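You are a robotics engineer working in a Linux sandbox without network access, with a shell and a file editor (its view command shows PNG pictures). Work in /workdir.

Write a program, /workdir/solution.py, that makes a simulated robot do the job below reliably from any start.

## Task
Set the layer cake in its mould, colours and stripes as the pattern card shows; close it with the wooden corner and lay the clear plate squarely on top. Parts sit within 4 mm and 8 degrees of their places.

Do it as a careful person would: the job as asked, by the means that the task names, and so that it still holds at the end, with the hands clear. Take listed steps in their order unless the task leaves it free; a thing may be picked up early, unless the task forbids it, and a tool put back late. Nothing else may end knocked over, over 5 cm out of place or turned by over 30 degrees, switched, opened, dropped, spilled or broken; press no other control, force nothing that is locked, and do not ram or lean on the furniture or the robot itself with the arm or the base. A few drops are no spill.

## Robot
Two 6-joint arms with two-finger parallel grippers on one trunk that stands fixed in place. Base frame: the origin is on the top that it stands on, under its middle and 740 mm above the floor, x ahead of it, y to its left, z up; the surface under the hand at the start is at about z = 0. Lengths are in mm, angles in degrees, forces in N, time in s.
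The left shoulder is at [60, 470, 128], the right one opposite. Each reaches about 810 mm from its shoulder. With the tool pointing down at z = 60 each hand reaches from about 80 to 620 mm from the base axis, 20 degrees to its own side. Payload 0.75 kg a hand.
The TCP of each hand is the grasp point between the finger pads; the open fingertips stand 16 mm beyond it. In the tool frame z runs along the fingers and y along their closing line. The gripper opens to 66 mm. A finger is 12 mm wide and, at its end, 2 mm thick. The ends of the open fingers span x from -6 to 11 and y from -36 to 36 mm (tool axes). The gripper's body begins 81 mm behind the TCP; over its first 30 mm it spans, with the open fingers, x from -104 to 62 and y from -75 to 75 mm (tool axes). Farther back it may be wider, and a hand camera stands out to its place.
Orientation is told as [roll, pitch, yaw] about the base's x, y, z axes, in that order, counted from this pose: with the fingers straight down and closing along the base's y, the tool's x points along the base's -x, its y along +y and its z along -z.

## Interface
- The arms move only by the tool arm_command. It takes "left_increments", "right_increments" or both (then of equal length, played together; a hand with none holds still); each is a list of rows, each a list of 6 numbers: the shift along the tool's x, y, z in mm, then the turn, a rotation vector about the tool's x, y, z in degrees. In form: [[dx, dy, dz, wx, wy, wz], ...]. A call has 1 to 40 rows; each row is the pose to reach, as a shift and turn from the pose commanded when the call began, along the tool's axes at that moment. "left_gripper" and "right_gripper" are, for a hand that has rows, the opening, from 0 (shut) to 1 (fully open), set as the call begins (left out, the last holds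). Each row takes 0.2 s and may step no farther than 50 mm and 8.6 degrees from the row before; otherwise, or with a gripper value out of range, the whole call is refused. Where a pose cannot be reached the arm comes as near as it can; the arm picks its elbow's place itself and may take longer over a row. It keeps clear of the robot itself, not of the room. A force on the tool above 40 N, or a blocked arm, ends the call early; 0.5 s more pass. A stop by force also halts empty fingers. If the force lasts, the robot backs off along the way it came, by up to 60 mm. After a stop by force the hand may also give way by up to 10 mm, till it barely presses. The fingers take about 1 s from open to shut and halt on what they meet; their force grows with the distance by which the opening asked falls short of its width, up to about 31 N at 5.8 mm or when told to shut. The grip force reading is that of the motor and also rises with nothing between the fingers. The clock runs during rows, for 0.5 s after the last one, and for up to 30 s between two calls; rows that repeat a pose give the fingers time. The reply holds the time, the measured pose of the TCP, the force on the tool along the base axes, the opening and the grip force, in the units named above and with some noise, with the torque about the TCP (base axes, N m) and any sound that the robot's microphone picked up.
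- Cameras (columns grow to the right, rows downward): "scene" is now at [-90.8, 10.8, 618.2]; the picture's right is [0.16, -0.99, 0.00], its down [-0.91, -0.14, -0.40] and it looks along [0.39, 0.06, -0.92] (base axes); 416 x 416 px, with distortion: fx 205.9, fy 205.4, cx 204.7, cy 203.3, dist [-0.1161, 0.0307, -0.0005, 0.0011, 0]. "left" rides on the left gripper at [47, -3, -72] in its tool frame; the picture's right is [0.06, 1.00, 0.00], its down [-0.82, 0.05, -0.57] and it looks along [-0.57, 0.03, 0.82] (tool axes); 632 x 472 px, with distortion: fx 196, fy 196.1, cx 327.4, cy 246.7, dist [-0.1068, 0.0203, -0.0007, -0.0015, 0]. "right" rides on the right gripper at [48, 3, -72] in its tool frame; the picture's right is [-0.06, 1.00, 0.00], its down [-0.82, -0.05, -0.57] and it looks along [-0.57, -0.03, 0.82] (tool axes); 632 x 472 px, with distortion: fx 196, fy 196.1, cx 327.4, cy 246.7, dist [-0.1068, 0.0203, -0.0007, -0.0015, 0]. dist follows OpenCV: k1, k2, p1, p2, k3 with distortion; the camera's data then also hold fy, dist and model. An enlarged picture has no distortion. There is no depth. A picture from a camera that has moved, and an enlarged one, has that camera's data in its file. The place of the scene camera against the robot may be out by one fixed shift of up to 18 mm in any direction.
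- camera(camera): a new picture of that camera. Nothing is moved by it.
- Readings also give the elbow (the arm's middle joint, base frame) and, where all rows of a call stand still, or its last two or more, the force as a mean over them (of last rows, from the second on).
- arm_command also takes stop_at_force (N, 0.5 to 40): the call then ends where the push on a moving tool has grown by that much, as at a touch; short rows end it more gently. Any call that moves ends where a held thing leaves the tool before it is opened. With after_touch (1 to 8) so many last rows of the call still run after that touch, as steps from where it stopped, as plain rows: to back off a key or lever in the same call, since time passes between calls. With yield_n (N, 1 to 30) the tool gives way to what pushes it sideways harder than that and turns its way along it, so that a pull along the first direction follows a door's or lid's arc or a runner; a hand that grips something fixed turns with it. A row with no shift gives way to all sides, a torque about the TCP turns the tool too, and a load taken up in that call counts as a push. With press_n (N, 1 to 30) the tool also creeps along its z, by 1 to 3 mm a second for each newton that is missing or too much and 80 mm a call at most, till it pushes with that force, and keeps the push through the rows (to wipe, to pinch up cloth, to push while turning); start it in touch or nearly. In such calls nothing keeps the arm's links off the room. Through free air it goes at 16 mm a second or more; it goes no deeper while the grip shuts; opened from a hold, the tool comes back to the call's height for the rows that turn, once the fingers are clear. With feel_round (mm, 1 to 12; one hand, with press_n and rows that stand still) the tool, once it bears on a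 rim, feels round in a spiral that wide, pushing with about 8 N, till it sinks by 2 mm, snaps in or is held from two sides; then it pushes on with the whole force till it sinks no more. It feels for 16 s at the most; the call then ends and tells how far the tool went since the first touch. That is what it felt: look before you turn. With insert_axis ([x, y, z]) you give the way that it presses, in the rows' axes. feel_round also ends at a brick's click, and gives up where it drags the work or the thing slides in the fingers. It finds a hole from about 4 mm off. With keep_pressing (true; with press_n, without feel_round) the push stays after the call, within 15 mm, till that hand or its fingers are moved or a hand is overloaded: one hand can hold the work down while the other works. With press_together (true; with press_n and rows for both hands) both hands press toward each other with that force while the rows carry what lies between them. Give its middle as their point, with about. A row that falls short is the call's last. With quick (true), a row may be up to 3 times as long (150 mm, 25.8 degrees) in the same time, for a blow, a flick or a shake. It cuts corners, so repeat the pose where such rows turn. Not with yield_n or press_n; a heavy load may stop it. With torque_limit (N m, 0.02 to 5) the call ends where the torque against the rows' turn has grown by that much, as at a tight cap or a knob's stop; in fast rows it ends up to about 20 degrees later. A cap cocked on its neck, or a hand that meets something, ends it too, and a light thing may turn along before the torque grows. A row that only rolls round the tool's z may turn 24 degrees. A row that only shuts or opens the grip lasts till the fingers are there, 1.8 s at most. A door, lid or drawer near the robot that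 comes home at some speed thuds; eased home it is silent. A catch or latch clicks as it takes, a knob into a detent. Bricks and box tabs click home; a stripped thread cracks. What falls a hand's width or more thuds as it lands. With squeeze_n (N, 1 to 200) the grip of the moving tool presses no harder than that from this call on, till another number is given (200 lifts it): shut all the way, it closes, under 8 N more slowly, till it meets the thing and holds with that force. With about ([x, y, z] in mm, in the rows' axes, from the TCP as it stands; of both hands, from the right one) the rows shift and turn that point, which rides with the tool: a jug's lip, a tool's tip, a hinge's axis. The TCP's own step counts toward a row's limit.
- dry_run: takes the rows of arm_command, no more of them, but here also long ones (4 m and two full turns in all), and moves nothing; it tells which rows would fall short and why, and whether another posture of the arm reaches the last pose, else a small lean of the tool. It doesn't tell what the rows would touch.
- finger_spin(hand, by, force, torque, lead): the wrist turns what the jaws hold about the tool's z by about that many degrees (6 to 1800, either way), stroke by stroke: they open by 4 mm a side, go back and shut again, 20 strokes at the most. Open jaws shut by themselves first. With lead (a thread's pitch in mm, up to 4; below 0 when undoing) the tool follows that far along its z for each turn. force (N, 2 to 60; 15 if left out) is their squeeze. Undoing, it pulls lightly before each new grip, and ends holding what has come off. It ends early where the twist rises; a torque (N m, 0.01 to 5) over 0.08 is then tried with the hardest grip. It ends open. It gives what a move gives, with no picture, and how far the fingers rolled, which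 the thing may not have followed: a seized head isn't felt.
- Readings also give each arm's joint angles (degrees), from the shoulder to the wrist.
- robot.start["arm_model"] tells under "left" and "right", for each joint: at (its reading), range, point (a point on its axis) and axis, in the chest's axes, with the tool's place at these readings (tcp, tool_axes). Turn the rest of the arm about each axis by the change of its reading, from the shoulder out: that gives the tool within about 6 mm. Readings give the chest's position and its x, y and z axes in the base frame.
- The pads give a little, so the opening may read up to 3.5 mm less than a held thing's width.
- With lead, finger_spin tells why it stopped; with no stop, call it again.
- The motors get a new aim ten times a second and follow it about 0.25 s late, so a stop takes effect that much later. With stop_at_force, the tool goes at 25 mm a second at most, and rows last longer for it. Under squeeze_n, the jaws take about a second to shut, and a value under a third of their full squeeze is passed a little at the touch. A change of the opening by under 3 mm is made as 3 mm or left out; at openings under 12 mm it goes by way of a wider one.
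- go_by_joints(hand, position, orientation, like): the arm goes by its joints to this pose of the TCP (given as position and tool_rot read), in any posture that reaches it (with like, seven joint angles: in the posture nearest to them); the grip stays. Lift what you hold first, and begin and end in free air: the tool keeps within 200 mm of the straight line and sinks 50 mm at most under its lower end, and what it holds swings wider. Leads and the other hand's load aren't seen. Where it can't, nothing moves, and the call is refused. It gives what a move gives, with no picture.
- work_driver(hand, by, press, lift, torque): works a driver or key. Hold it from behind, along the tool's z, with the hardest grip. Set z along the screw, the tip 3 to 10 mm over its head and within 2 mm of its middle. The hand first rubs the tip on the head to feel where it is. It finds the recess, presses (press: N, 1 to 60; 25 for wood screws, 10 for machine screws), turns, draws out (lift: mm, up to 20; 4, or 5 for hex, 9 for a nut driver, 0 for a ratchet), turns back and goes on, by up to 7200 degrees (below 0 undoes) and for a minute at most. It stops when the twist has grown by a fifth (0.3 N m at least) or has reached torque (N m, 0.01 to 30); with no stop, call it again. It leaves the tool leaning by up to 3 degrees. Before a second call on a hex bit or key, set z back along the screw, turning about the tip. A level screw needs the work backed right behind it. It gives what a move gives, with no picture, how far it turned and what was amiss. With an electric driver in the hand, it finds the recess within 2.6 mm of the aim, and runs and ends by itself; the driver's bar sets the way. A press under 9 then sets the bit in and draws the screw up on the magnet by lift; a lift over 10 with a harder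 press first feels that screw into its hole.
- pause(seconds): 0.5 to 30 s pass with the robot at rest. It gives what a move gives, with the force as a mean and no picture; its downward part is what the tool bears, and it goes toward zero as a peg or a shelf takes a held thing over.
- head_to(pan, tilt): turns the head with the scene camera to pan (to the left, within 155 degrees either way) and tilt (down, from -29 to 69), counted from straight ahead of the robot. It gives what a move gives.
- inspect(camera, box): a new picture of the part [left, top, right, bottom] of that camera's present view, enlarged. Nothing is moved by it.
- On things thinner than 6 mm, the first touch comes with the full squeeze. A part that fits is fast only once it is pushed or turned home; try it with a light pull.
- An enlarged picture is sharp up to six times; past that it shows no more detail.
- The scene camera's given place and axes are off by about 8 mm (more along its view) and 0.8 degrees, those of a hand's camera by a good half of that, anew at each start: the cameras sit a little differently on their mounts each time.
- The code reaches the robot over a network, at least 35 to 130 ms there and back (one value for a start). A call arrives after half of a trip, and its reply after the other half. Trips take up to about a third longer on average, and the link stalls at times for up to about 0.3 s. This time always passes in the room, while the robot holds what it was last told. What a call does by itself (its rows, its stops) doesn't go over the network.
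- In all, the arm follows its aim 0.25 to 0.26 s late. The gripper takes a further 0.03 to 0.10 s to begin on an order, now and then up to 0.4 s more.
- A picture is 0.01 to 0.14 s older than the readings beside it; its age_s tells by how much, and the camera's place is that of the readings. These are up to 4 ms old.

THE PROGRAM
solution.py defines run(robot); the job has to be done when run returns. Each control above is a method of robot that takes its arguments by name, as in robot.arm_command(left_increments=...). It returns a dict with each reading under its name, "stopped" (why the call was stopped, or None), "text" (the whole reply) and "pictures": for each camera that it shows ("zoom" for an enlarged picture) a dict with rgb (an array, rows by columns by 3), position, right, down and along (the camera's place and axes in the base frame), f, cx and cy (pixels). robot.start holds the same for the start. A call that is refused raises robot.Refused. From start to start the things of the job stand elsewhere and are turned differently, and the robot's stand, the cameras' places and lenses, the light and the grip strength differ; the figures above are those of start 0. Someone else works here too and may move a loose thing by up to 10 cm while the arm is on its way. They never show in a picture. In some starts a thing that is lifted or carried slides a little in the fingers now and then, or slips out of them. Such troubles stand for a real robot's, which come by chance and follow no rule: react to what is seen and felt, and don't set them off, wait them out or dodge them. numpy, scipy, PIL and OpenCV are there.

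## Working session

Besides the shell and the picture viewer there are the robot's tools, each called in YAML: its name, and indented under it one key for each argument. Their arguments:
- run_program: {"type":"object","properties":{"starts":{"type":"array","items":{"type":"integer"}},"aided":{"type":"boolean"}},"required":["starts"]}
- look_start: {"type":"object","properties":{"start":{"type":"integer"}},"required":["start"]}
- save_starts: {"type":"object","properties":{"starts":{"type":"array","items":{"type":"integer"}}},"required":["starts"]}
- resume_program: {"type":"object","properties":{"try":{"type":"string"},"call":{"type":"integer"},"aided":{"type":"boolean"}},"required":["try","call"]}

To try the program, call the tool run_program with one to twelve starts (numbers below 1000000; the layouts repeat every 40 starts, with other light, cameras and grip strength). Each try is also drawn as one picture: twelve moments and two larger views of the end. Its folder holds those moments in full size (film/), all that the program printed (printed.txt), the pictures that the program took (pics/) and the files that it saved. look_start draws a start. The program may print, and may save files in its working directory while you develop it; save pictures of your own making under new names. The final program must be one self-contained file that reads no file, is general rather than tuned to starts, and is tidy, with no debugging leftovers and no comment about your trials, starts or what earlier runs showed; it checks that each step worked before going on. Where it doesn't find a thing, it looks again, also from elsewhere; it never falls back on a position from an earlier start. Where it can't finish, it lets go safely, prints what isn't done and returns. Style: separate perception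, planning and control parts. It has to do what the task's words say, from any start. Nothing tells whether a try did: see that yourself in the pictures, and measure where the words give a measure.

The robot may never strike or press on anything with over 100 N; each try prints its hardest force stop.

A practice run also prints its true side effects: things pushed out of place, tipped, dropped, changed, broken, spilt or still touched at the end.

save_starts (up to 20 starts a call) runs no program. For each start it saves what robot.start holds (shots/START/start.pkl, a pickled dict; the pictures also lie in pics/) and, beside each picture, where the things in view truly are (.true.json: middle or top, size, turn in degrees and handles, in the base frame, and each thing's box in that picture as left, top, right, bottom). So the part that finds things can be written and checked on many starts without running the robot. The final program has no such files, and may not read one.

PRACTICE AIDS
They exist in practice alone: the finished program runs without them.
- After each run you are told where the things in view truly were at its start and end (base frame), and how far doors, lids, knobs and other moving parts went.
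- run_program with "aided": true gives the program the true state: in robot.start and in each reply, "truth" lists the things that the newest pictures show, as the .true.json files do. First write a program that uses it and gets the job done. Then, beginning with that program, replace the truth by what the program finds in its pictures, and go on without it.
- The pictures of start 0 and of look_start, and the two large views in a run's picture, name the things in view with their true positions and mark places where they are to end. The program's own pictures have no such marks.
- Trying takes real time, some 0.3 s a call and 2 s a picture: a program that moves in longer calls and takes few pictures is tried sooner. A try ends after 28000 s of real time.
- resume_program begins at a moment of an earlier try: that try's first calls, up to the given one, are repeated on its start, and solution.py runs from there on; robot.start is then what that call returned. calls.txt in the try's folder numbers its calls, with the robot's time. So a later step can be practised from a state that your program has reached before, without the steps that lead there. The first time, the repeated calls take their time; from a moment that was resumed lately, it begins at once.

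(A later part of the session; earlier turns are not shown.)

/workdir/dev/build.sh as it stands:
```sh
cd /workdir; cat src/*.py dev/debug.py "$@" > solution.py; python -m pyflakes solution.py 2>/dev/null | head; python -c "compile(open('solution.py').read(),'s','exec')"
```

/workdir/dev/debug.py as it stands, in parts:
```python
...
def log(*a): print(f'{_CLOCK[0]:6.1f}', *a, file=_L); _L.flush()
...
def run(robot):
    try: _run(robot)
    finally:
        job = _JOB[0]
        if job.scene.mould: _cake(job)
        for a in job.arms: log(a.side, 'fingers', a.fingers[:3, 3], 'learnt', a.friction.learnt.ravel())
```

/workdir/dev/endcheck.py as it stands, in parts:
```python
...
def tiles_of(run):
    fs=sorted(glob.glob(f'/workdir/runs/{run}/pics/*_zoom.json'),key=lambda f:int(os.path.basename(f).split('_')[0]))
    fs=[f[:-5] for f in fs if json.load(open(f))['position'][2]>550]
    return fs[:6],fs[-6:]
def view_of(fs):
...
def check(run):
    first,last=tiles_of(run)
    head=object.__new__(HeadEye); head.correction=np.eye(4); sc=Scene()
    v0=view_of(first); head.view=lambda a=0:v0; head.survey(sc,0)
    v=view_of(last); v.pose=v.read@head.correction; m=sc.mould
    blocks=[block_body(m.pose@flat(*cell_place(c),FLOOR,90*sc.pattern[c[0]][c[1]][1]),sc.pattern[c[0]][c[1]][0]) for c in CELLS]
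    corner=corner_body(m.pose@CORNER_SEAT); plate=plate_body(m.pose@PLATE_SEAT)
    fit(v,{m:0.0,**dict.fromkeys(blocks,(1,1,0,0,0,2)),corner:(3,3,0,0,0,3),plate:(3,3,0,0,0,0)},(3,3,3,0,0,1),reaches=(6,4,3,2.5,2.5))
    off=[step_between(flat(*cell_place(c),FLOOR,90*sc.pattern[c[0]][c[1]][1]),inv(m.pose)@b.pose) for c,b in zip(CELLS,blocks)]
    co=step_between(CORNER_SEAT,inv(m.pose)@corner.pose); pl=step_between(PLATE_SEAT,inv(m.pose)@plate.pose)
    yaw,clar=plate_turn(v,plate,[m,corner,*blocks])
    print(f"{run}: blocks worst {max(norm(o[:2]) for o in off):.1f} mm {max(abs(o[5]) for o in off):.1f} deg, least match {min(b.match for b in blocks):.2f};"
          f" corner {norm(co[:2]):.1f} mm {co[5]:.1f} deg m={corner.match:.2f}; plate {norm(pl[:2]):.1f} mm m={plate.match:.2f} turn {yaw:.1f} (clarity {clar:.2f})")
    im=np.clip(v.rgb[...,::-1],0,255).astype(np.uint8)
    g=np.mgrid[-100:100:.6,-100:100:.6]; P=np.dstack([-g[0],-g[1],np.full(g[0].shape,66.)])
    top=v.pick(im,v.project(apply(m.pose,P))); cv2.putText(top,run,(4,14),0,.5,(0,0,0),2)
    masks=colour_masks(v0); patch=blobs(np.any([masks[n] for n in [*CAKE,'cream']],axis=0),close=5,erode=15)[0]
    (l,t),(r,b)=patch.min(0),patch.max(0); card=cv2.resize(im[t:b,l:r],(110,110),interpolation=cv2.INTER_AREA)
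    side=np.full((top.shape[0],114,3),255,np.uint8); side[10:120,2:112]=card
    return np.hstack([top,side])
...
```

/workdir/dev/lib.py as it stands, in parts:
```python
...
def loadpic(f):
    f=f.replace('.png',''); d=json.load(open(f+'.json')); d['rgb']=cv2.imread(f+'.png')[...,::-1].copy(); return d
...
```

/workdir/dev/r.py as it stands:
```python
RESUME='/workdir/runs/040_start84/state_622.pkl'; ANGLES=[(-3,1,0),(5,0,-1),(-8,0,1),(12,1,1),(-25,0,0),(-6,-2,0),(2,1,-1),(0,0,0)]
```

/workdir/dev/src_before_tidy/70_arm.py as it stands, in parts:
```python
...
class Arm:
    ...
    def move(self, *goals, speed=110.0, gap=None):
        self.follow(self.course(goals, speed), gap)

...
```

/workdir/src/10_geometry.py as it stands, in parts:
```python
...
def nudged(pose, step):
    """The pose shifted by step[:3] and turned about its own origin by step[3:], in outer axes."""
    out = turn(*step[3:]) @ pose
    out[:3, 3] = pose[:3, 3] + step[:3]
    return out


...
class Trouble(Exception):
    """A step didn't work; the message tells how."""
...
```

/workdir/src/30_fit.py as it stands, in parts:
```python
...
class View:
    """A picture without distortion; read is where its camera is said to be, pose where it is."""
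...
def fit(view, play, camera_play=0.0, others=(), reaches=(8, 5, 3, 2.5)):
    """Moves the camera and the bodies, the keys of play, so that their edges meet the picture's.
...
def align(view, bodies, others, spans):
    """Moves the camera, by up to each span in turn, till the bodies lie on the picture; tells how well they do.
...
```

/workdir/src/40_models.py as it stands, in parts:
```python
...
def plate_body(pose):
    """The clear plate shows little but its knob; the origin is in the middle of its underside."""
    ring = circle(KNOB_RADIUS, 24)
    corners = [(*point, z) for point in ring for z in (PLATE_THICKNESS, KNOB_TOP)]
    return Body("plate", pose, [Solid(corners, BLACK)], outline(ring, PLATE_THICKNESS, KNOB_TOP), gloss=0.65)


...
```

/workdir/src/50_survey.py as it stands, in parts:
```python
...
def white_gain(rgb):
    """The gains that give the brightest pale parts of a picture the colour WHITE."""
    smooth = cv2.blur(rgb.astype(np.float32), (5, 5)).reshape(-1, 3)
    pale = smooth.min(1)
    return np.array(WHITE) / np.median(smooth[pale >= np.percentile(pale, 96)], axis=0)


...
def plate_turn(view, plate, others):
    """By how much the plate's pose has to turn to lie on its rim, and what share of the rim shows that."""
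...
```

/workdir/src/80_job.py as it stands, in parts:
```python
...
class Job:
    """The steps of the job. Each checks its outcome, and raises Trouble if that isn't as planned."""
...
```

```bash
cd /workdir; for r in 12418 74; do tac runs/044_start$r/log.txt | sed '/cover_cake/q' | tac | grep -E "rim|SET|hold|TROUBLE" | cut -c1-110; done; cd dev; python - <<'EOF'
s=open('endcheck.py').read()
s=s.replace("    print(f\"{run}: blocks","""    fs=sorted(glob.glob(f'/workdir/runs/{run}/pics/*_zoom.json'),key=lambda f:int(os.path.basename(f).split('_')[0]))
    hp=loadpic(fs[-7][:-5]); hv=View(hp,white_gain(hp['rgb'])); B=[m,corner,*blocks]; s=align(hv,B,[plate],(6,28,60)); hpl=plate_body(plate.pose.copy()); fit(hv,{hpl:(3,3,0,0,0,0)},others=B); hy,hc=plate_turn(hv,hpl,B)
    print(f\"{run[4:]}: blocks""")
s=s.replace("""least match {min(b.match for b in blocks):.2f};""",";").replace(" m={corner.match:.2f}","").replace(" m={plate.match:.2f} turn {yaw:.1f} (clarity {clar:.2f})",", turn head {yaw:.1f} ({clar:.2f}) hand {hy:.1f} ({hc:.2f})")
open('endcheck.py','w').write(s)
EOF
python endcheck.py 044 041_start11297 040_start84 041_start12418
```

```text
 855.1    rim [0.   0.79]
 857.1    rim [0.   0.69]
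 858.4    rim [0.   0.62]
 863.5    rim [-0.5   0.55]
 863.5    hold ok=1 m=0.80/29 change [-0.4   0.46 -0.13 -0.    0.    0.5 ] gap 17.0 33.3
 872.5    rim [0.   0.42]
 872.5    hold ok=1 m=1.00/16 change [-0.  0.  0. -0.  0.  0.] gap 17.0 32.9
 876.3    rim [0.5  0.47]
 876.3    hold ok=1 m=0.94/16 change [ 0.  -0.   0.   0.  -0.  -0.5] gap 17.0 33.0
 886.3    rim [-0.5   0.57]
 886.3    hold ok=1 m=0.94/16 change [ 0.  -0.  -0.  -0.   0.   0.5] gap 17.0 32.6
 894.0    rim [0.5  0.41]
 894.0   SET plate 1 [ 0.97 -0.05 66.  ] lean 0.0 yaw 0.5 m=0.88/23
 822.9    rim [0.5  0.87]
 824.6    rim [0.   0.56]
 825.8    rim [0.5  0.42]
 833.6    rim [-1.    0.44]
 833.6    hold ok=1 m=0.92/23 change [-0.24  0.02  0.66  0.24  0.    0.97] gap 16.6 29.9
 842.9    rim [0.   0.38]
 842.9    hold ok=1 m=0.91/11 change [-0.  0. -0. -0. -0. -0.] gap 16.6 29.6
 846.5    rim [0.5  0.38]
 846.5    hold ok=1 m=1.00/20 change [ 0.    0.   -0.   -0.12 -0.   -0.49] gap 16.6 29.5
 849.2    rim [1.5  0.42]
 849.2    hold ok=1 m=1.00/20 change [ 0.    0.    0.   -0.36 -0.   -1.46] gap 16.6 29.7
 856.8    rim [0.5  0.45]
 856.8   SET plate 1 [ 0.26 -0.59 66.  ] lean 0.0 yaw 0.5 m=1.00/36
start12418: blocks worst 1.2 mm 0.2 deg, ; corner 0.8 mm -0.2 deg; plate 1.7 mm, turn head 1.5 (0.11) hand 0.0 (0.34)
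start74: blocks worst 1.4 mm 0.3 deg, ; corner 0.8 mm 0.1 deg; plate 1.0 mm, turn head 0.5 (0.21) hand 1.0 (0.44)
start11297: blocks worst 1.8 mm 0.2 deg, ; corner 0.6 mm 0.3 deg; plate 1.1 mm, turn head 5.5 (0.16) hand 0.0 (0.47)
start84: blocks worst 1.3 mm 0.3 deg, ; corner 0.5 mm -0.1 deg; plate 1.0 mm, turn head 4.5 (0.14) hand 1.0 (0.47)
start12418: blocks worst 1.2 mm 0.3 deg, ; corner 0.7 mm 0.1 deg; plate 1.3 mm, turn head 5.0 (0.34) hand 4.5 (0.43)
```

```bash
cd /workdir; cat > dev/inj6.py <<'EOF'

_C = [0]; _lg = Job.let_go
def let_go(self, arm, gap, rise=18.0):
    is_plate = arm.held is self.scene.plate
    if is_plate:
        _C[0] += 1
        if _C[0] == 1: log('INJECT turn'); arm.move(nudged(arm.tip, np.r_[0, 0, 0, 0, 0, 10]), speed=30)
    _lg(self, arm, gap, rise)
    if is_plate and _C[0] == 2: raise Trouble('INJECT lost track')
Job.let_go = let_go
EOF
s=$(ls runs/044_start12418/state_* | sort -t_ -k3 -n | tail -1); echo $s; echo "RESUME='/workdir/$s'" > dev/r.py; sh dev/build.sh dev/r.py dev/inj6.py
```

```text
runs/044_start12418/state_615.pkl
```

resume_program:
  try: "044_start12418"
  call: 615

```text
start 12418: the program ran to its end; ended at 974 s after 107 calls; force stops 0; side effects: none; picture: runs/045_start12418/film.png
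truly, at the start (base frame, mm): cake mould middle [247.0, 34.0, 26.0], turned -88.0 degrees; striped cake block middle [211.0, 356.0, 27.0], turned 13.0 degrees; striped cake block middle [322.0, -314.0, 27.0], turned -79.0 degrees; striped cake block middle [292.0, 239.0, 27.0], turned -85.0 degrees; striped cake block middle [203.0, 418.0, 27.0], turned 17.0 degrees; striped cake block middle [284.0, 302.0, 27.0], turned -79.0 degrees; striped cake block middle [243.0, -195.0, 27.0], turned -88.0 degrees; striped cake block middle [227.0, 231.0, 27.0], turned 11.0 degrees; striped cake block middle [309.0, -189.0, 27.0], turned 15.0 degrees; striped cake block middle [302.0, -126.0, 27.0], turned -90.0 degrees; striped cake block middle [256.0, -321.0, 27.0], turned -90.0 degrees; striped cake block middle [237.0, -133.0, 27.0], turned 3.0 degrees; striped cake block middle [315.0, -251.0, 27.0], turned -85.0 degrees; striped cake block middle [276.0, 364.0, 27.0], turned -75.0 degrees; striped cake block middle [219.0, 293.0, 27.0], turned -74.0 degrees; striped cake block middle [268.0, 426.0, 27.0], turned -78.0 degrees
truly, at the end (base frame, mm): cake mould middle [247.0, 34.0, 26.0], turned -88.0 degrees; striped cake block middle [286.0, 77.0, 46.0], turned 91.0 degrees; striped cake block middle [262.0, -7.0, 46.0], turned -87.0 degrees; striped cake block middle [235.0, -8.0, 46.0], turned -177.0 degrees; striped cake block middle [204.0, 73.0, 46.0], turned 2.0 degrees; striped cake block middle [258.0, 76.0, 46.0], turned 2.0 degrees; striped cake block middle [263.0, 21.0, 46.0], turned 3.0 degrees; striped cake block middle [232.0, 47.0, 46.0], turned 2.0 degrees; striped cake block middle [206.0, 19.0, 46.0], turned 3.0 degrees; striped cake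 block middle [288.0, 50.0, 46.0], turned 2.0 degrees; striped cake block middle [260.0, 48.0, 46.0], turned -88.0 degrees; striped cake block middle [234.0, 19.0, 46.0], turned 92.0 degrees; striped cake block middle [205.0, 46.0, 46.0], turned -88.0 degrees; striped cake block middle [290.0, -5.0, 46.0], turned 3.0 degrees; striped cake block middle [290.0, 23.0, 46.0], turned 92.0 degrees; striped cake block middle [231.0, 74.0, 46.0], turned -88.0 degrees
Looking again, as INJECT lost track.
The cake is set, closed and covered.
```

```bash
cd /workdir; grep -E "SET|INJECT|SURVEY|TROUBLE" runs/045_start12418/log.txt | cut -c1-100; cat src/*.py > solution.py; grep -c -i -E "debug|pickle|INJECT|truth" solution.py; cd dev; python endcheck.py 045 2>&1 | tail -1
```

```text
 882.4 INJECT turn
 887.9   SET plate 1 [-2.14  0.22 66.  ] lean 0.0 yaw 9.5 m=0.84/30
 890.7   SET plate 1 [-2.07  0.19 66.  ] lean 0.0 yaw 9.5 m=0.92/23
 892.3   SET plate 1 [-1.95  0.23 66.  ] lean 0.0 yaw 9.5 m=1.00/31
 894.2   SET plate 1 [-1.48  0.1  66.  ] lean 0.0 yaw 9.5 m=1.00/34
 920.2 TROUBLE INJECT lost track
 927.0 SURVEY 16 0 mould (array([249.8,  45.5,   0. ]), np.float64(2.6)) loose 0 min match 1 t=1.0 [
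 935.9   SET plate 1 [-1.48  0.33 66.  ] lean 0.0 yaw 0.2 m=0.84/21
 937.6   SET plate 1 [-1.36  0.36 66.  ] lean 0.0 yaw -0.3 m=0.84/21
 939.2   SET plate 1 [-0.95  0.45 66.  ] lean 0.0 yaw 0.2 m=1.00/25
 966.2   SET plate 1 [-1.63  0.33 66.  ] lean 0.0 yaw 0.5 m=0.76/29
 973.8 SURVEY 25 0 mould (array([249.8,  45.5,  -0. ]), np.float64(2.6)) loose 0 min match 1 t=0.7 [
0
start12418: blocks worst 1.3 mm 0.2 deg, ; corner 0.8 mm -0.2 deg; plate 0.6 mm, turn head 0.0 (0.29) hand 0.5 (0.75)
```

```bash
cd /workdir; cat src/*.py | diff - solution.py && echo same; wc -l solution.py; python dev/lint.py; ls
```

```text
same
2324 solution.py
once: ['run']
attrs never read set()
no doc: ['__init__', '__init__', '__init__']
dev
pics
runs
shots
solution.py
src
start0
view
```

run_program:
  starts: [20020,21141,22262,23383,24504,25625,26746,27867,28988,30109,31230,32351]

```text
start 20020: the program ran to its end; ended at 874 s after 664 calls; force stops 0; side effects: none; picture: runs/046_start20020/film.png
truly, at the start (base frame, mm): cake mould middle [162.0, -62.0, 26.0], turned -90.0 degrees; striped cake block middle [192.0, 248.0, 27.0], turned 7.0 degrees; striped cake block middle [282.0, -419.0, 27.0], turned -79.0 degrees; striped cake block middle [261.0, 124.0, 27.0], turned -91.0 degrees; striped cake block middle [191.0, 311.0, 27.0], turned 11.0 degrees; striped cake block middle [260.0, 187.0, 27.0], turned -85.0 degrees; striped cake block middle [204.0, -300.0, 27.0], turned -88.0 degrees; striped cake block middle [195.0, 122.0, 27.0], turned 5.0 degrees; striped cake block middle [269.0, -294.0, 27.0], turned 15.0 degrees; striped cake block middle [263.0, -231.0, 27.0], turned -90.0 degrees; striped cake block middle [217.0, -426.0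, 27.0], turned -90.0 degrees; striped cake block middle [197.0, -238.0, 27.0], turned 3.0 degrees; striped cake block middle [276.0, -356.0, 27.0], turned -85.0 degrees; striped cake block middle [258.0, 250.0, 27.0], turned -81.0 degrees; striped cake block middle [194.0, 185.0, 27.0], turned -80.0 degrees; striped cake block middle [257.0, 313.0, 27.0], turned -84.0 degrees
truly, at the end (base frame, mm): cake mould middle [162.0, -62.0, 26.0], turned -90.0 degrees; striped cake block middle [204.0, -20.0, 46.0], turned 90.0 degrees; striped cake block middle [176.0, -103.0, 46.0], turned -90.0 degrees; striped cake block middle [147.0, -103.0, 46.0], turned 179.0 degrees; striped cake block middle [121.0, -21.0, 46.0], turned 0.0 degrees; striped cake block middle [176.0, -20.0, 46.0], turned 0.0 degrees; striped cake block middle [148.0, -74.0, 46.0], turned -91.0 degrees; striped cake block middle [177.0, -49.0, 46.0], turned -90.0 degrees; striped cake block middle [120.0, -76.0, 46.0], turned 0.0 degrees; striped cake block middle [204.0, -49.0, 46.0], turned 0.0 degrees; striped cake block middle [149.0, -47.0, 46.0], turned -1.0 degrees; striped cake block middle [176.0, -76.0, 46.0], turned 0.0 degrees; striped cake block middle [121.0, -49.0, 46.0], turned -90.0 degrees; striped cake block middle [204.0, -103.0, 46.0], turned 0.0 degrees; striped cake block middle [203.0, -76.0, 46.0], turned 90.0 degrees; striped cake block middle [148.0, -20.0, 46.0], turned -90.0 degrees
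The cake is set, closed and covered.

start 21141: the program ran to its end; ended at 837 s after 612 calls; force stops 0; side effects: none; picture: runs/046_start21141/film.png
truly, at the start (base frame, mm): cake mould middle [233.0, -58.0, 26.0], turned -85.0 degrees; striped cake block middle [257.0, 222.0, 27.0], turned 10.0 degrees; striped cake block middle [298.0, -406.0, 27.0], turned -89.0 degrees; striped cake block middle [332.0, 102.0, 27.0], turned -88.0 degrees; striped cake block middle [252.0, 285.0, 27.0], turned 14.0 degrees; striped cake block middle [328.0, 165.0, 27.0], turned -82.0 degrees; striped cake block middle [241.0, -276.0, 27.0], turned -98.0 degrees; striped cake block middle [267.0, 97.0, 27.0], turned 8.0 degrees; striped cake block middle [307.0, -281.0, 27.0], turned 5.0 degrees; striped cake block middle [312.0, -218.0, 27.0], turned -100.0 degrees; striped cake block middle [232.0, -401.0, 27.0], turned -100.0 degrees; striped cake block middle [246.0, -213.0, 27.0], turned -7.0 degrees; striped cake block middle [303.0, -343.0, 27.0], turned -95.0 degrees; striped cake block middle [323.0, 227.0, 27.0], turned -78.0 degrees; striped cake block middle [262.0, 159.0, 27.0], turned -77.0 degrees; striped cake block middle [318.0, 290.0, 27.0], turned -81.0 degrees
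truly, at the end (base frame, mm): cake mould middle [233.0, -58.0, 26.0], turned -85.0 degrees; striped cake block middle [188.0, -20.0, 46.0], turned 5.0 degrees; striped cake block middle [273.0, -40.0, 46.0], turned 5.0 degrees; striped cake block middle [191.0, -47.0, 46.0], turned -85.0 degrees; striped cake block middle [196.0, -102.0, 46.0], turned -85.0 degrees; striped cake block middle [242.0, -15.0, 46.0], turned 5.0 degrees; striped cake block middle [245.0, -43.0, 46.0], turned -85.0 degrees; striped cake block middle [218.0, -45.0, 46.0], turned 5.0 degrees; striped cake block middle [193.0, -74.0, 46.0], turned 5.0 degrees; striped cake block middle [251.0, -97.0, 46.0], turned -85.0 degrees; striped cake block middle [220.0, -73.0, 46.0], turned -85.0 degrees; striped cake block middle [248.0, -70.0, 46.0], turned 5.0 degrees; striped cake block middle [223.0, -100.0, 46.0], turned 5.0 degrees; striped cake block middle [269.0, -13.0, 46.0], turned -85.0 degrees; striped cake block middle [275.0, -67.0, 46.0], turned 95.0 degrees; striped cake block middle [215.0, -17.0, 46.0], turned -85.0 degrees
The cake is set, closed and covered.

start 22262: the program ran to its end; ended at 834 s after 673 calls; force stops 0; side effects: none; picture: runs/046_start22262/film.png
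truly, at the start (base frame, mm): cake mould middle [223.0, 44.0, 26.0], turned -83.0 degrees; striped cake block middle [208.0, 357.0, 27.0], turned 12.0 degrees; striped cake block middle [334.0, -310.0, 27.0], turned -85.0 degrees; striped cake block middle [286.0, 238.0, 27.0], turned -86.0 degrees; striped cake block middle [202.0, 420.0, 27.0], turned 15.0 degrees; striped cake block middle [280.0, 301.0, 27.0], turned -81.0 degrees; striped cake block middle [270.0, -183.0, 27.0], turned -94.0 degrees; striped cake block middle [221.0, 232.0, 27.0], turned 9.0 degrees; striped cake block middle [336.0, -184.0, 27.0], turned 9.0 degrees; striped cake block middle [336.0, -121.0, 27.0], turned -97.0 degrees; striped cake block middle [268.0, -309.0, 27.0], turned -97.0 degrees; striped cake block middle [270.0, -120.0, 27.0], turned -4.0 degrees; striped cake block middle [335.0, -247.0, 27.0], turned -91.0 degrees; striped cake block middle [274.0, 363.0, 27.0], turned -77.0 degrees; striped cake block middle [214.0, 294.0, 27.0], turned -76.0 degrees; striped cake block middle [268.0, 426.0, 27.0], turned -80.0 degrees
truly, at the end (base frame, mm): cake mould middle [223.0, 44.0, 26.0], turned -83.0 degrees; striped cake block middle [260.0, 90.0, 46.0], turned 97.0 degrees; striped cake block middle [263.0, 63.0, 46.0], turned 7.0 degrees; striped cake block middle [181.0, 54.0, 46.0], turned -83.0 degrees; striped cake block middle [178.0, 81.0, 46.0], turned 7.0 degrees; striped cake block middle [232.0, 87.0, 46.0], turned 6.0 degrees; striped cake block middle [235.0, 59.0, 46.0], turned -83.0 degrees; striped cake block middle [208.0, 56.0, 46.0], turned 7.0 degrees; striped cake block middle [184.0, 28.0, 46.0], turned 7.0 degrees; striped cake block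 middle [242.0, 6.0, 46.0], turned -83.0 degrees; striped cake block middle [211.0, 29.0, 46.0], turned -83.0 degrees; striped cake block middle [239.0, 32.0, 46.0], turned 7.0 degrees; striped cake block middle [214.0, 2.0, 46.0], turned 7.0 degrees; striped cake block middle [270.0, 9.0, 46.0], turned 7.0 degrees; striped cake block middle [267.0, 36.0, 46.0], turned 97.0 degrees; striped cake block middle [205.0, 83.0, 46.0], turned -83.0 degrees
Looking again, as the green block isn't where it was.
The cake is set, closed and covered.

start 23383: the program ran to its end; ended at 890 s after 689 calls; force stops 0; side effects: none; picture: runs/046_start23383/film.png
truly, at the start (base frame, mm): cake mould middle [263.0, -33.0, 26.0], turned -78.0 degrees; striped cake block middle [186.0, 282.0, 27.0], turned 6.0 degrees; striped cake block middle [288.0, -426.0, 27.0], turned -89.0 degrees; striped cake block middle [253.0, 157.0, 27.0], turned -92.0 degrees; striped cake block middle [186.0, 345.0, 27.0], turned 10.0 degrees; striped cake block middle [253.0, 220.0, 27.0], turned -87.0 degrees; striped cake block middle [231.0, -295.0, 27.0], turned -98.0 degrees; striped cake block middle [187.0, 156.0, 27.0], turned 4.0 degrees; striped cake block middle [297.0, -300.0, 27.0], turned 5.0 degrees; striped cake block middle [302.0, -237.0, 27.0], turned -100.0 degrees; striped cake block middle [222.0, -421.0, 27.0], turned -100.0 degrees; striped cake block middle [236.0, -233.0, 27.0], turned -7.0 degrees; striped cake block middle [293.0, -363.0, 27.0], turned -95.0 degrees; striped cake block middle [252.0, 283.0, 27.0], turned -82.0 degrees; striped cake block middle [187.0, 219.0, 27.0], turned -81.0 degrees; striped cake block middle [252.0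, 346.0, 27.0], turned -85.0 degrees
truly, at the end (base frame, mm): cake mould middle [263.0, -33.0, 26.0], turned -78.0 degrees; striped cake block middle [295.0, 17.0, 46.0], turned 102.0 degrees; striped cake block middle [300.0, -10.0, 46.0], turned 13.0 degrees; striped cake block middle [220.0, -27.0, 46.0], turned 102.0 degrees; striped cake block middle [214.0, 0.0, 46.0], turned 12.0 degrees; striped cake block middle [268.0, 11.0, 46.0], turned 12.0 degrees; striped cake block middle [247.0, -21.0, 46.0], turned 12.0 degrees; striped cake block middle [273.0, -16.0, 46.0], turned -78.0 degrees; striped cake block middle [225.0, -53.0, 46.0], turned 12.0 degrees; striped cake block middle [286.0, -69.0, 46.0], turned -78.0 degrees; striped cake block middle [252.0, -48.0, 46.0], turned -79.0 degrees; striped cake block middle [279.0, -43.0, 46.0], turned 12.0 degrees; striped cake block middle [260.0, -76.0, 46.0], turned 12.0 degrees; striped cake block middle [313.0, -64.0, 46.0], turned 12.0 degrees; striped cake block middle [306.0, -36.0, 46.0], turned 103.0 degrees; striped cake block middle [242.0, 6.0, 46.0], turned -78.0 degrees
The cake is set, closed and covered.

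start 24504: the program ran to its end; ended at 871 s after 660 calls; force stops 0; side effects: none; picture: runs/046_start24504/film.png
truly, at the start (base frame, mm): cake mould middle [185.0, 32.0, 26.0], turned -93.0 degrees; striped cake block middle [274.0, 360.0, 27.0], turned 18.0 degrees; striped cake block middle [267.0, -337.0, 27.0], turned -91.0 degrees; striped cake block middle [364.0, 250.0, 27.0], turned -80.0 degrees; striped cake block middle [261.0, 422.0, 27.0], turned 21.0 degrees; striped cake block middle [351.0, 312.0, 27.0], turned -75.0 degrees; striped cake block middle [215.0, -205.0, 27.0], turned -100.0 degrees; striped cake block middle [299.0, 237.0, 27.0], turned 15.0 degrees; striped cake block middle [281.0, -212.0, 27.0], turned 3.0 degrees; striped cake block middle [287.0, -149.0, 27.0], turned -102.0 degrees; striped cake block middle [201.0, -330.0, 27.0], turned -102.0 degrees; striped cake block middle [222.0, -142.0, 27.0], turned -9.0 degrees; striped cake block middle [274.0, -274.0, 27.0], turned -97.0 degrees; striped cake block middle [339.0, 373.0, 27.0], turned -71.0 degrees; striped cake block middle [287.0, 298.0, 27.0], turned -70.0 degrees; striped cake block middle [326.0, 435.0, 27.0], turned -74.0 degrees
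truly, at the end (base frame, mm): cake mould middle [185.0, 32.0, 26.0], turned -93.0 degrees; striped cake block middle [147.0, 77.0, 46.0], turned -3.0 degrees; striped cake block middle [228.0, 45.0, 46.0], turned -3.0 degrees; striped cake block middle [202.0, 73.0, 46.0], turned -3.0 degrees; striped cake block middle [225.0, -11.0, 46.0], turned 177.0 degrees; striped cake block middle [146.0, 50.0, 46.0], turned -93.0 degrees; striped cake block middle [200.0, 46.0, 46.0], turned -93.0 degrees; striped cake block middle [173.0, 47.0, 46.0], turned -3.0 degrees; striped cake block middle [144.0, 23.0, 46.0], turned -3.0 degrees; striped cake block middle [198.0, -10.0, 46.0], turned -93.0 degrees; striped cake block middle [171.0, 19.0, 46.0], turned -94.0 degrees; striped cake block middle [199.0, 17.0, 46.0], turned -3.0 degrees; striped cake block middle [170.0, -8.0, 46.0], turned -2.0 degrees; striped cake block middle [230.0, 72.0, 46.0], turned -93.0 degrees; striped cake block middle [227.0, 18.0, 46.0], turned 87.0 degrees; striped cake block middle [174.0, 74.0, 46.0], turned -93.0 degrees
The cake is set, closed and covered.

start 25625: the program ran to its end; ended at 763 s after 540 calls; force stops 0; side effects: none; picture: runs/046_start25625/film.png
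truly, at the start (base frame, mm): cake mould middle [260.0, 76.0, 26.0], turned -92.0 degrees; striped cake block middle [256.0, 399.0, 27.0], turned -7.0 degrees; striped cake block middle [266.0, -323.0, 27.0], turned -87.0 degrees; striped cake block middle [291.0, 261.0, 27.0], turned -105.0 degrees; striped cake block middle [270.0, 460.0, 27.0], turned -4.0 degrees; striped cake block middle [305.0, 322.0, 27.0], turned -100.0 degrees; striped cake block middle [206.0, -195.0, 27.0], turned -96.0 degrees; striped cake block middle [227.0, 276.0, 27.0], turned -10.0 degrees; striped cake block middle [272.0, -197.0, 27.0], turned 7.0 degrees; striped cake block middle [274.0, -134.0, 27.0], turned -98.0 degrees; striped cake block middle [200.0, -321.0, 27.0], turned -98.0 degrees; striped cake block middle [208.0, -132.0, 27.0], turned -6.0 degrees; striped cake block middle [269.0, -260.0, 27.0], turned -93.0 degrees; striped cake block middle [320.0, 384.0, 27.0], turned -96.0 degrees; striped cake block middle [241.0, 337.0, 27.0], turned -95.0 degrees; striped cake block middle [335.0, 445.0, 27.0], turned -99.0 degrees
truly, at the end (base frame, mm): cake mould middle [260.0, 76.0, 26.0], turned -92.0 degrees; striped cake block middle [221.0, 118.0, 46.0], turned -2.0 degrees; striped cake block middle [302.0, 89.0, 46.0], turned -2.0 degrees; striped cake block middle [302.0, 62.0, 46.0], turned -91.0 degrees; striped cake block middle [304.0, 117.0, 46.0], turned 88.0 degrees; striped cake block middle [275.0, 117.0, 46.0], turned 178.0 degrees; striped cake block middle [246.0, 63.0, 46.0], turned -92.0 degrees; striped cake block middle [275.0, 89.0, 46.0], turned 88.0 degrees; striped cake block middle [219.0, 64.0, 46.0], turned -2.0 degrees; striped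 cake block middle [273.0, 35.0, 46.0], turned -91.0 degrees; striped cake block middle [247.0, 90.0, 46.0], turned 178.0 degrees; striped cake block middle [274.0, 62.0, 46.0], turned -1.0 degrees; striped cake block middle [246.0, 36.0, 46.0], turned -1.0 degrees; striped cake block middle [301.0, 35.0, 46.0], turned -1.0 degrees; striped cake block middle [220.0, 91.0, 46.0], turned -92.0 degrees; striped cake block middle [248.0, 117.0, 46.0], turned -92.0 degrees
The cake is set, closed and covered.

start 26746: the program ran to its end; ended at 880 s after 637 calls; force stops 0; side effects: none; picture: runs/046_start26746/film.png
truly, at the start (base frame, mm): cake mould middle [232.0, -6.0, 26.0], turned -98.0 degrees; striped cake block middle [296.0, 305.0, 27.0], turned 9.0 degrees; striped cake block middle [267.0, -358.0, 27.0], turned -81.0 degrees; striped cake block middle [369.0, 183.0, 27.0], turned -89.0 degrees; striped cake block middle [292.0, 368.0, 27.0], turned 13.0 degrees; striped cake block middle [366.0, 246.0, 27.0], turned -83.0 degrees; striped cake block middle [194.0, -236.0, 27.0], turned -90.0 degrees; striped cake block middle [303.0, 179.0, 27.0], turned 7.0 degrees; striped cake block middle [259.0, -232.0, 27.0], turned 13.0 degrees; striped cake block middle [256.0, -169.0, 27.0], turned -93.0 degrees; striped cake block middle [201.0, -362.0, 27.0], turned -93.0 degrees; striped cake block middle [190.0, -173.0, 27.0], turned 0.0 degrees; striped cake block middle [263.0, -295.0, 27.0], turned -87.0 degrees; striped cake block middle [362.0, 309.0, 27.0], turned -79.0 degrees; striped cake block middle [300.0, 242.0, 27.0], turned -78.0 degrees; striped cake block middle [358.0, 371.0, 27.0], turned -82.0 degrees
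truly, at the end (base frame, mm): cake mould middle [232.0, -6.0, 26.0], turned -98.0 degrees; striped cake block middle [279.0, 29.0, 46.0], turned 82.0 degrees; striped cake block middle [240.0, -47.0, 46.0], turned -98.0 degrees; striped cake block middle [213.0, -44.0, 46.0], turned -8.0 degrees; striped cake block middle [197.0, 41.0, 46.0], turned -8.0 degrees; striped cake block middle [252.0, 33.0, 46.0], turned -9.0 degrees; striped cake block middle [248.0, 6.0, 46.0], turned -98.0 degrees; striped cake block middle [220.0, 10.0, 46.0], turned -8.0 degrees; striped cake block middle [189.0, -13.0, 46.0], turned -8.0 degrees; striped cake block middle [275.0, 2.0, 46.0], turned -8.0 degrees; striped cake block middle [217.0, -17.0, 46.0], turned -98.0 degrees; striped cake block middle [244.0, -21.0, 46.0], turned -8.0 degrees; striped cake block middle [193.0, 14.0, 46.0], turned -98.0 degrees; striped cake block middle [186.0, -40.0, 46.0], turned -98.0 degrees; striped cake block middle [271.0, -25.0, 46.0], turned 82.0 degrees; striped cake block middle [225.0, 37.0, 46.0], turned -98.0 degrees
The cake is set, closed and covered.

start 27867: the program ran to its end; ended at 870 s after 658 calls; force stops 0; side effects: none; picture: runs/046_start27867/film.png
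truly, at the start (base frame, mm): cake mould middle [257.0, 50.0, 26.0], turned -81.0 degrees; striped cake block middle [284.0, 383.0, 27.0], turned -1.0 degrees; striped cake block middle [288.0, -342.0, 27.0], turned -89.0 degrees; striped cake block middle [333.0, 250.0, 27.0], turned -99.0 degrees; striped cake block middle [292.0, 446.0, 27.0], turned 2.0 degrees; striped cake block middle [341.0, 312.0, 27.0], turned -94.0 degrees; striped cake block middle [232.0, -211.0, 27.0], turned -98.0 degrees; striped cake block middle [268.0, 258.0, 27.0], turned -4.0 degrees; striped cake block middle [298.0, -217.0, 27.0], turned 4.0 degrees; striped cake block middle [303.0, -154.0, 27.0], turned -101.0 degrees; striped cake block middle [222.0, -337.0, 27.0], turned -101.0 degrees; striped cake block middle [237.0, -149.0, 27.0], turned -8.0 degrees; striped cake block middle [293.0, -280.0, 27.0], turned -95.0 degrees; striped cake block middle [349.0, 375.0, 27.0], turned -90.0 degrees; striped cake block middle [276.0, 321.0, 27.0], turned -89.0 degrees; striped cake block middle [357.0, 437.0, 27.0], turned -93.0 degrees
truly, at the end (base frame, mm): cake mould middle [257.0, 50.0, 26.0], turned -81.0 degrees; striped cake block middle [292.0, 99.0, 46.0], turned 99.0 degrees; striped cake block middle [295.0, 71.0, 46.0], turned -170.0 degrees; striped cake block middle [300.0, 44.0, 46.0], turned -80.0 degrees; striped cake block middle [210.0, 85.0, 46.0], turned 9.0 degrees; striped cake block middle [264.0, 94.0, 46.0], turned -171.0 degrees; striped cake block middle [242.0, 62.0, 46.0], turned -171.0 degrees; striped cake block middle [269.0, 66.0, 46.0], turned -80.0 degrees; striped cake block middle [219.0, 32.0, 46.0], turned 10.0 degrees; striped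 cake block middle [277.0, 13.0, 46.0], turned -80.0 degrees; striped cake block middle [246.0, 35.0, 46.0], turned -80.0 degrees; striped cake block middle [273.0, 39.0, 46.0], turned 10.0 degrees; striped cake block middle [214.0, 59.0, 46.0], turned -80.0 degrees; striped cake block middle [305.0, 17.0, 46.0], turned 9.0 degrees; striped cake block middle [250.0, 8.0, 46.0], turned -170.0 degrees; striped cake block middle [237.0, 90.0, 46.0], turned -81.0 degrees
Looking again, as the right arm was stopped: stopped in row 5 (right hand): the held thing left the tool; the commanded pose is now the measured one.
The cake is set, closed and covered.

start 28988: the program ran to its end; ended at 873 s after 653 calls; force stops 0; side effects: none; picture: runs/046_start28988/film.png
truly, at the start (base frame, mm): cake mould middle [171.0, -4.0, 26.0], turned -104.0 degrees; striped cake block middle [231.0, 291.0, 27.0], turned 5.0 degrees; striped cake block middle [328.0, -357.0, 27.0], turned -83.0 degrees; striped cake block middle [294.0, 164.0, 27.0], turned -93.0 degrees; striped cake block middle [232.0, 354.0, 27.0], turned 8.0 degrees; striped cake block middle [295.0, 227.0, 27.0], turned -88.0 degrees; striped cake block middle [258.0, -233.0, 27.0], turned -92.0 degrees; striped cake block middle [228.0, 165.0, 27.0], turned 3.0 degrees; striped cake block middle [324.0, -231.0, 27.0], turned 11.0 degrees; striped cake block middle [322.0, -168.0, 27.0], turned -94.0 degrees; striped cake block middle [262.0, -359.0, 27.0], turned -94.0 degrees; striped cake block middle [256.0, -170.0, 27.0], turned -2.0 degrees; striped cake block middle [326.0, -294.0, 27.0], turned -89.0 degrees; striped cake block middle [297.0, 290.0, 27.0], turned -83.0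 degrees; striped cake block middle [229.0, 228.0, 27.0], turned -83.0 degrees; striped cake block middle [298.0, 353.0, 27.0], turned -86.0 degrees
truly, at the end (base frame, mm): cake mould middle [171.0, -4.0, 26.0], turned -104.0 degrees; striped cake block middle [142.0, 47.0, 46.0], turned -14.0 degrees; striped cake block middle [168.0, 39.0, 46.0], turned -104.0 degrees; striped cake block middle [195.0, 33.0, 46.0], turned 166.0 degrees; striped cake block middle [202.0, -53.0, 46.0], turned 166.0 degrees; striped cake block middle [135.0, 20.0, 46.0], turned -104.0 degrees; striped cake block middle [188.0, 6.0, 46.0], turned -104.0 degrees; striped cake block middle [161.0, 13.0, 46.0], turned -14.0 degrees; striped cake block middle [128.0, -7.0, 46.0], turned -14.0 degrees; striped cake block middle [175.0, -46.0, 46.0], turned -104.0 degrees; striped cake block middle [155.0, -13.0, 46.0], turned -104.0 degrees; striped cake block middle [182.0, -20.0, 46.0], turned -14.0 degrees; striped cake block middle [148.0, -40.0, 46.0], turned -14.0 degrees; striped cake block middle [222.0, 27.0, 46.0], turned -104.0 degrees; striped cake block middle [209.0, -26.0, 46.0], turned 76.0 degrees; striped cake block middle [215.0, 0.0, 46.0], turned -14.0 degrees
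The cake is set, closed and covered.

start 30109: the program ran to its end; ended at 879 s after 664 calls; force stops 0; side effects: none; picture: runs/046_start30109/film.png
truly, at the start (base frame, mm): cake mould middle [210.0, -32.0, 26.0], turned -92.0 degrees; striped cake block middle [218.0, 254.0, 27.0], turned 5.0 degrees; striped cake block middle [298.0, -419.0, 27.0], turned -97.0 degrees; striped cake block middle [282.0, 127.0, 27.0], turned -93.0 degrees; striped cake block middle [220.0, 317.0, 27.0], turned 8.0 degrees; striped cake block middle [283.0, 190.0, 27.0], turned -88.0 degrees; striped cake block middle [259.0, -282.0, 27.0], turned -105.0 degrees; striped cake block middle [216.0, 128.0, 27.0], turned 3.0 degrees; striped cake block middle [324.0, -295.0, 27.0], turned -3.0 degrees; striped cake block middle [336.0, -234.0, 27.0], turned -108.0 degrees; striped cake block middle [233.0, -405.0, 27.0], turned -108.0 degrees; striped cake block middle [272.0, -220.0, 27.0], turned -15.0 degrees; striped cake block middle [311.0, -357.0, 27.0], turned -102.0 degrees; striped cake block middle [284.0, 253.0, 27.0], turned -83.0 degrees; striped cake block middle [217.0, 191.0, 27.0], turned -83.0 degrees; striped cake block middle [286.0, 316.0, 27.0], turned -86.0 degrees
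truly, at the end (base frame, mm): cake mould middle [210.0, -32.0, 26.0], turned -92.0 degrees; striped cake block middle [170.0, 12.0, 46.0], turned -2.0 degrees; striped cake block middle [252.0, -19.0, 46.0], turned -1.0 degrees; striped cake block middle [195.0, -71.0, 46.0], turned 178.0 degrees; striped cake block middle [168.0, -71.0, 46.0], turned -92.0 degrees; striped cake block middle [224.0, 9.0, 46.0], turned -2.0 degrees; striped cake block middle [223.0, -18.0, 46.0], turned -92.0 degrees; striped cake block middle [196.0, -44.0, 46.0], turned -92.0 degrees; striped cake block middle [222.0, -72.0, 46.0], turned 89.0 degrees; striped cake block middle [169.0, -44.0, 46.0], turned 178.0 degrees; striped cake block middle [196.0, -16.0, 46.0], turned -2.0 degrees; striped cake block middle [223.0, -45.0, 46.0], turned -1.0 degrees; striped cake block middle [170.0, -15.0, 46.0], turned -92.0 degrees; striped cake block middle [253.0, 8.0, 46.0], turned -92.0 degrees; striped cake block middle [251.0, -46.0, 46.0], turned 89.0 degrees; striped cake block middle [197.0, 11.0, 46.0], turned -92.0 degrees
The cake is set, closed and covered.

start 31230: the program ran to its end; ended at 821 s after 618 calls; force stops 0; side effects: none; picture: runs/046_start31230/film.png
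truly, at the start (base frame, mm): cake mould middle [211.0, 51.0, 26.0], turned -97.0 degrees; striped cake block middle [250.0, 349.0, 27.0], turned 12.0 degrees; striped cake block middle [257.0, -338.0, 27.0], turned -92.0 degrees; striped cake block middle [329.0, 232.0, 27.0], turned -86.0 degrees; striped cake block middle [243.0, 412.0, 27.0], turned 16.0 degrees; striped cake block middle [322.0, 294.0, 27.0], turned -80.0 degrees; striped cake block middle [208.0, -204.0, 27.0], turned -101.0 degrees; striped cake block middle [264.0, 224.0, 27.0], turned 10.0 degrees; striped cake block middle [274.0, -213.0, 27.0], turned 2.0 degrees; striped cake block middle [282.0, -150.0, 27.0], turned -104.0 degrees; striped cake block middle [192.0, -329.0, 27.0], turned -103.0 degrees; striped cake block middle [216.0, -142.0, 27.0], turned -11.0 degrees; striped cake block middle [265.0, -275.0, 27.0], turned -98.0 degrees; striped cake block middle [315.0, 357.0, 27.0], turned -76.0 degrees; striped cake block middle [257.0, 287.0, 27.0], turned -75.0 degrees; striped cake block middle [308.0, 419.0, 27.0], turned -79.0 degrees
truly, at the end (base frame, mm): cake mould middle [211.0, 51.0, 26.0], turned -97.0 degrees; striped cake block middle [258.0, 87.0, 46.0], turned 83.0 degrees; striped cake block middle [220.0, 9.0, 46.0], turned -97.0 degrees; striped cake block middle [193.0, 12.0, 46.0], turned -7.0 degrees; striped cake block middle [176.0, 98.0, 46.0], turned -7.0 degrees; striped cake block middle [230.0, 90.0, 46.0], turned -7.0 degrees; striped cake block middle [227.0, 63.0, 46.0], turned -97.0 degrees; striped cake block middle [224.0, 36.0, 46.0], turned -7.0 degrees; striped cake block middle [169.0, 44.0, 46.0], turned -7.0 degrees; striped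 cake block middle [254.0, 60.0, 46.0], turned -7.0 degrees; striped cake block middle [196.0, 39.0, 46.0], turned -97.0 degrees; striped cake block middle [199.0, 66.0, 46.0], turned -7.0 degrees; striped cake block middle [172.0, 71.0, 46.0], turned -97.0 degrees; striped cake block middle [248.0, 6.0, 46.0], turned -7.0 degrees; striped cake block middle [251.0, 33.0, 46.0], turned 83.0 degrees; striped cake block middle [203.0, 93.0, 46.0], turned -97.0 degrees
The cake is set, closed and covered.

start 32351: the program ran to its end; ended at 1003 s after 732 calls; force stops 0; side effects: none; picture: runs/046_start32351/film.png
truly, at the start (base frame, mm): cake mould middle [230.0, 11.0, 26.0], turned -91.0 degrees; striped cake block middle [307.0, 284.0, 27.0], turned 6.0 degrees; striped cake block middle [328.0, -379.0, 27.0], turned -64.0 degrees; striped cake block middle [373.0, 158.0, 27.0], turned -92.0 degrees; striped cake block middle [308.0, 347.0, 27.0], turned 9.0 degrees; striped cake block middle [373.0, 221.0, 27.0], turned -87.0 degrees; striped cake block middle [221.0, -285.0, 27.0], turned -72.0 degrees; striped cake block middle [307.0, 158.0, 27.0], turned 4.0 degrees; striped cake block middle [283.0, -262.0, 27.0], turned 30.0 degrees; striped cake block middle [260.0, -203.0, 27.0], turned -75.0 degrees; striped cake block middle [267.0, -403.0, 27.0], turned -75.0 degrees; striped cake block middle [198.0, -227.0, 27.0], turned 18.0 degrees; striped cake block middle [306.0, -320.0, 27.0], turned -69.0 degrees; striped cake block middle [373.0, 284.0, 27.0], turned -82.0 degrees; striped cake block middle [307.0, 221.0, 27.0], turned -82.0 degrees; striped cake block middle [374.0, 347.0, 27.0], turned -85.0 degrees
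truly, at the end (base frame, mm): cake mould middle [230.0, 11.0, 26.0], turned -91.0 degrees; striped cake block middle [271.0, 53.0, 46.0], turned 89.0 degrees; striped cake block middle [243.0, -29.0, 46.0], turned -90.0 degrees; striped cake block middle [243.0, 53.0, 46.0], turned 179.0 degrees; striped cake block middle [189.0, 54.0, 46.0], turned -1.0 degrees; striped cake block middle [271.0, -1.0, 46.0], turned 88.0 degrees; striped cake block middle [216.0, -1.0, 46.0], turned -91.0 degrees; striped cake block middle [216.0, 26.0, 46.0], turned -1.0 degrees; striped cake block middle [188.0, 0.0, 46.0], turned -1.0 degrees; striped cake block middle [272.0, 26.0, 46.0], turned 0.0 degrees; striped cake block middle [244.0, 25.0, 46.0], turned -90.0 degrees; striped cake block middle [243.0, -2.0, 46.0], turned 0.0 degrees; striped cake block middle [215.0, -28.0, 46.0], turned 0.0 degrees; striped cake block middle [271.0, -29.0, 46.0], turned 180.0 degrees; striped cake block middle [189.0, 27.0, 46.0], turned -91.0 degrees; striped cake block middle [216.0, 54.0, 46.0], turned -91.0 degrees
The cake is set, closed and covered.
```

```bash
cd /workdir/dev; python endcheck.py 046
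```

```text
start20020: blocks worst 1.4 mm 0.3 deg, ; corner 0.3 mm 0.1 deg; plate 1.1 mm, turn head 0.5 (0.31) hand 0.5 (0.43)
start21141: blocks worst 1.6 mm 0.3 deg, ; corner 0.9 mm 0.2 deg; plate 1.3 mm, turn head 1.0 (0.34) hand 0.5 (0.27)
start22262: blocks worst 1.9 mm 0.3 deg, ; corner 0.8 mm 0.1 deg; plate 1.6 mm, turn head 2.0 (0.19) hand 0.5 (0.52)
start23383: blocks worst 2.4 mm 0.6 deg, ; corner 0.6 mm -0.2 deg; plate 1.2 mm, turn head 0.5 (0.35) hand 0.0 (0.61)
start24504: blocks worst 1.9 mm 0.5 deg, ; corner 0.5 mm -0.1 deg; plate 1.0 mm, turn head 0.5 (0.25) hand 0.0 (0.53)
start25625: blocks worst 1.4 mm 0.3 deg, ; corner 0.5 mm 0.2 deg; plate 0.4 mm, turn head 0.0 (0.31) hand 0.0 (0.65)
start26746: blocks worst 1.6 mm 0.5 deg, ; corner 0.9 mm -0.1 deg; plate 1.4 mm, turn head 0.5 (0.38) hand 0.0 (0.57)
start27867: blocks worst 2.2 mm 0.2 deg, ; corner 0.5 mm -0.1 deg; plate 1.3 mm, turn head 0.0 (0.21) hand -0.5 (0.71)
start28988: blocks worst 1.4 mm 0.3 deg, ; corner 0.7 mm 0.1 deg; plate 0.7 mm, turn head 0.5 (0.28) hand 0.5 (0.64)
start30109: blocks worst 1.3 mm 0.2 deg, ; corner 1.2 mm 0.2 deg; plate 0.5 mm, turn head -1.0 (0.34) hand -1.0 (0.51)
start31230: blocks worst 2.2 mm 0.3 deg, ; corner 0.9 mm 0.0 deg; plate 1.3 mm, turn head 0.0 (0.47) hand 0.0 (0.57)
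start32351: blocks worst 1.8 mm 0.2 deg, ; corner 0.8 mm 0.0 deg; plate 1.1 mm, turn head 0.0 (0.26) hand 0.0 (0.67)
```

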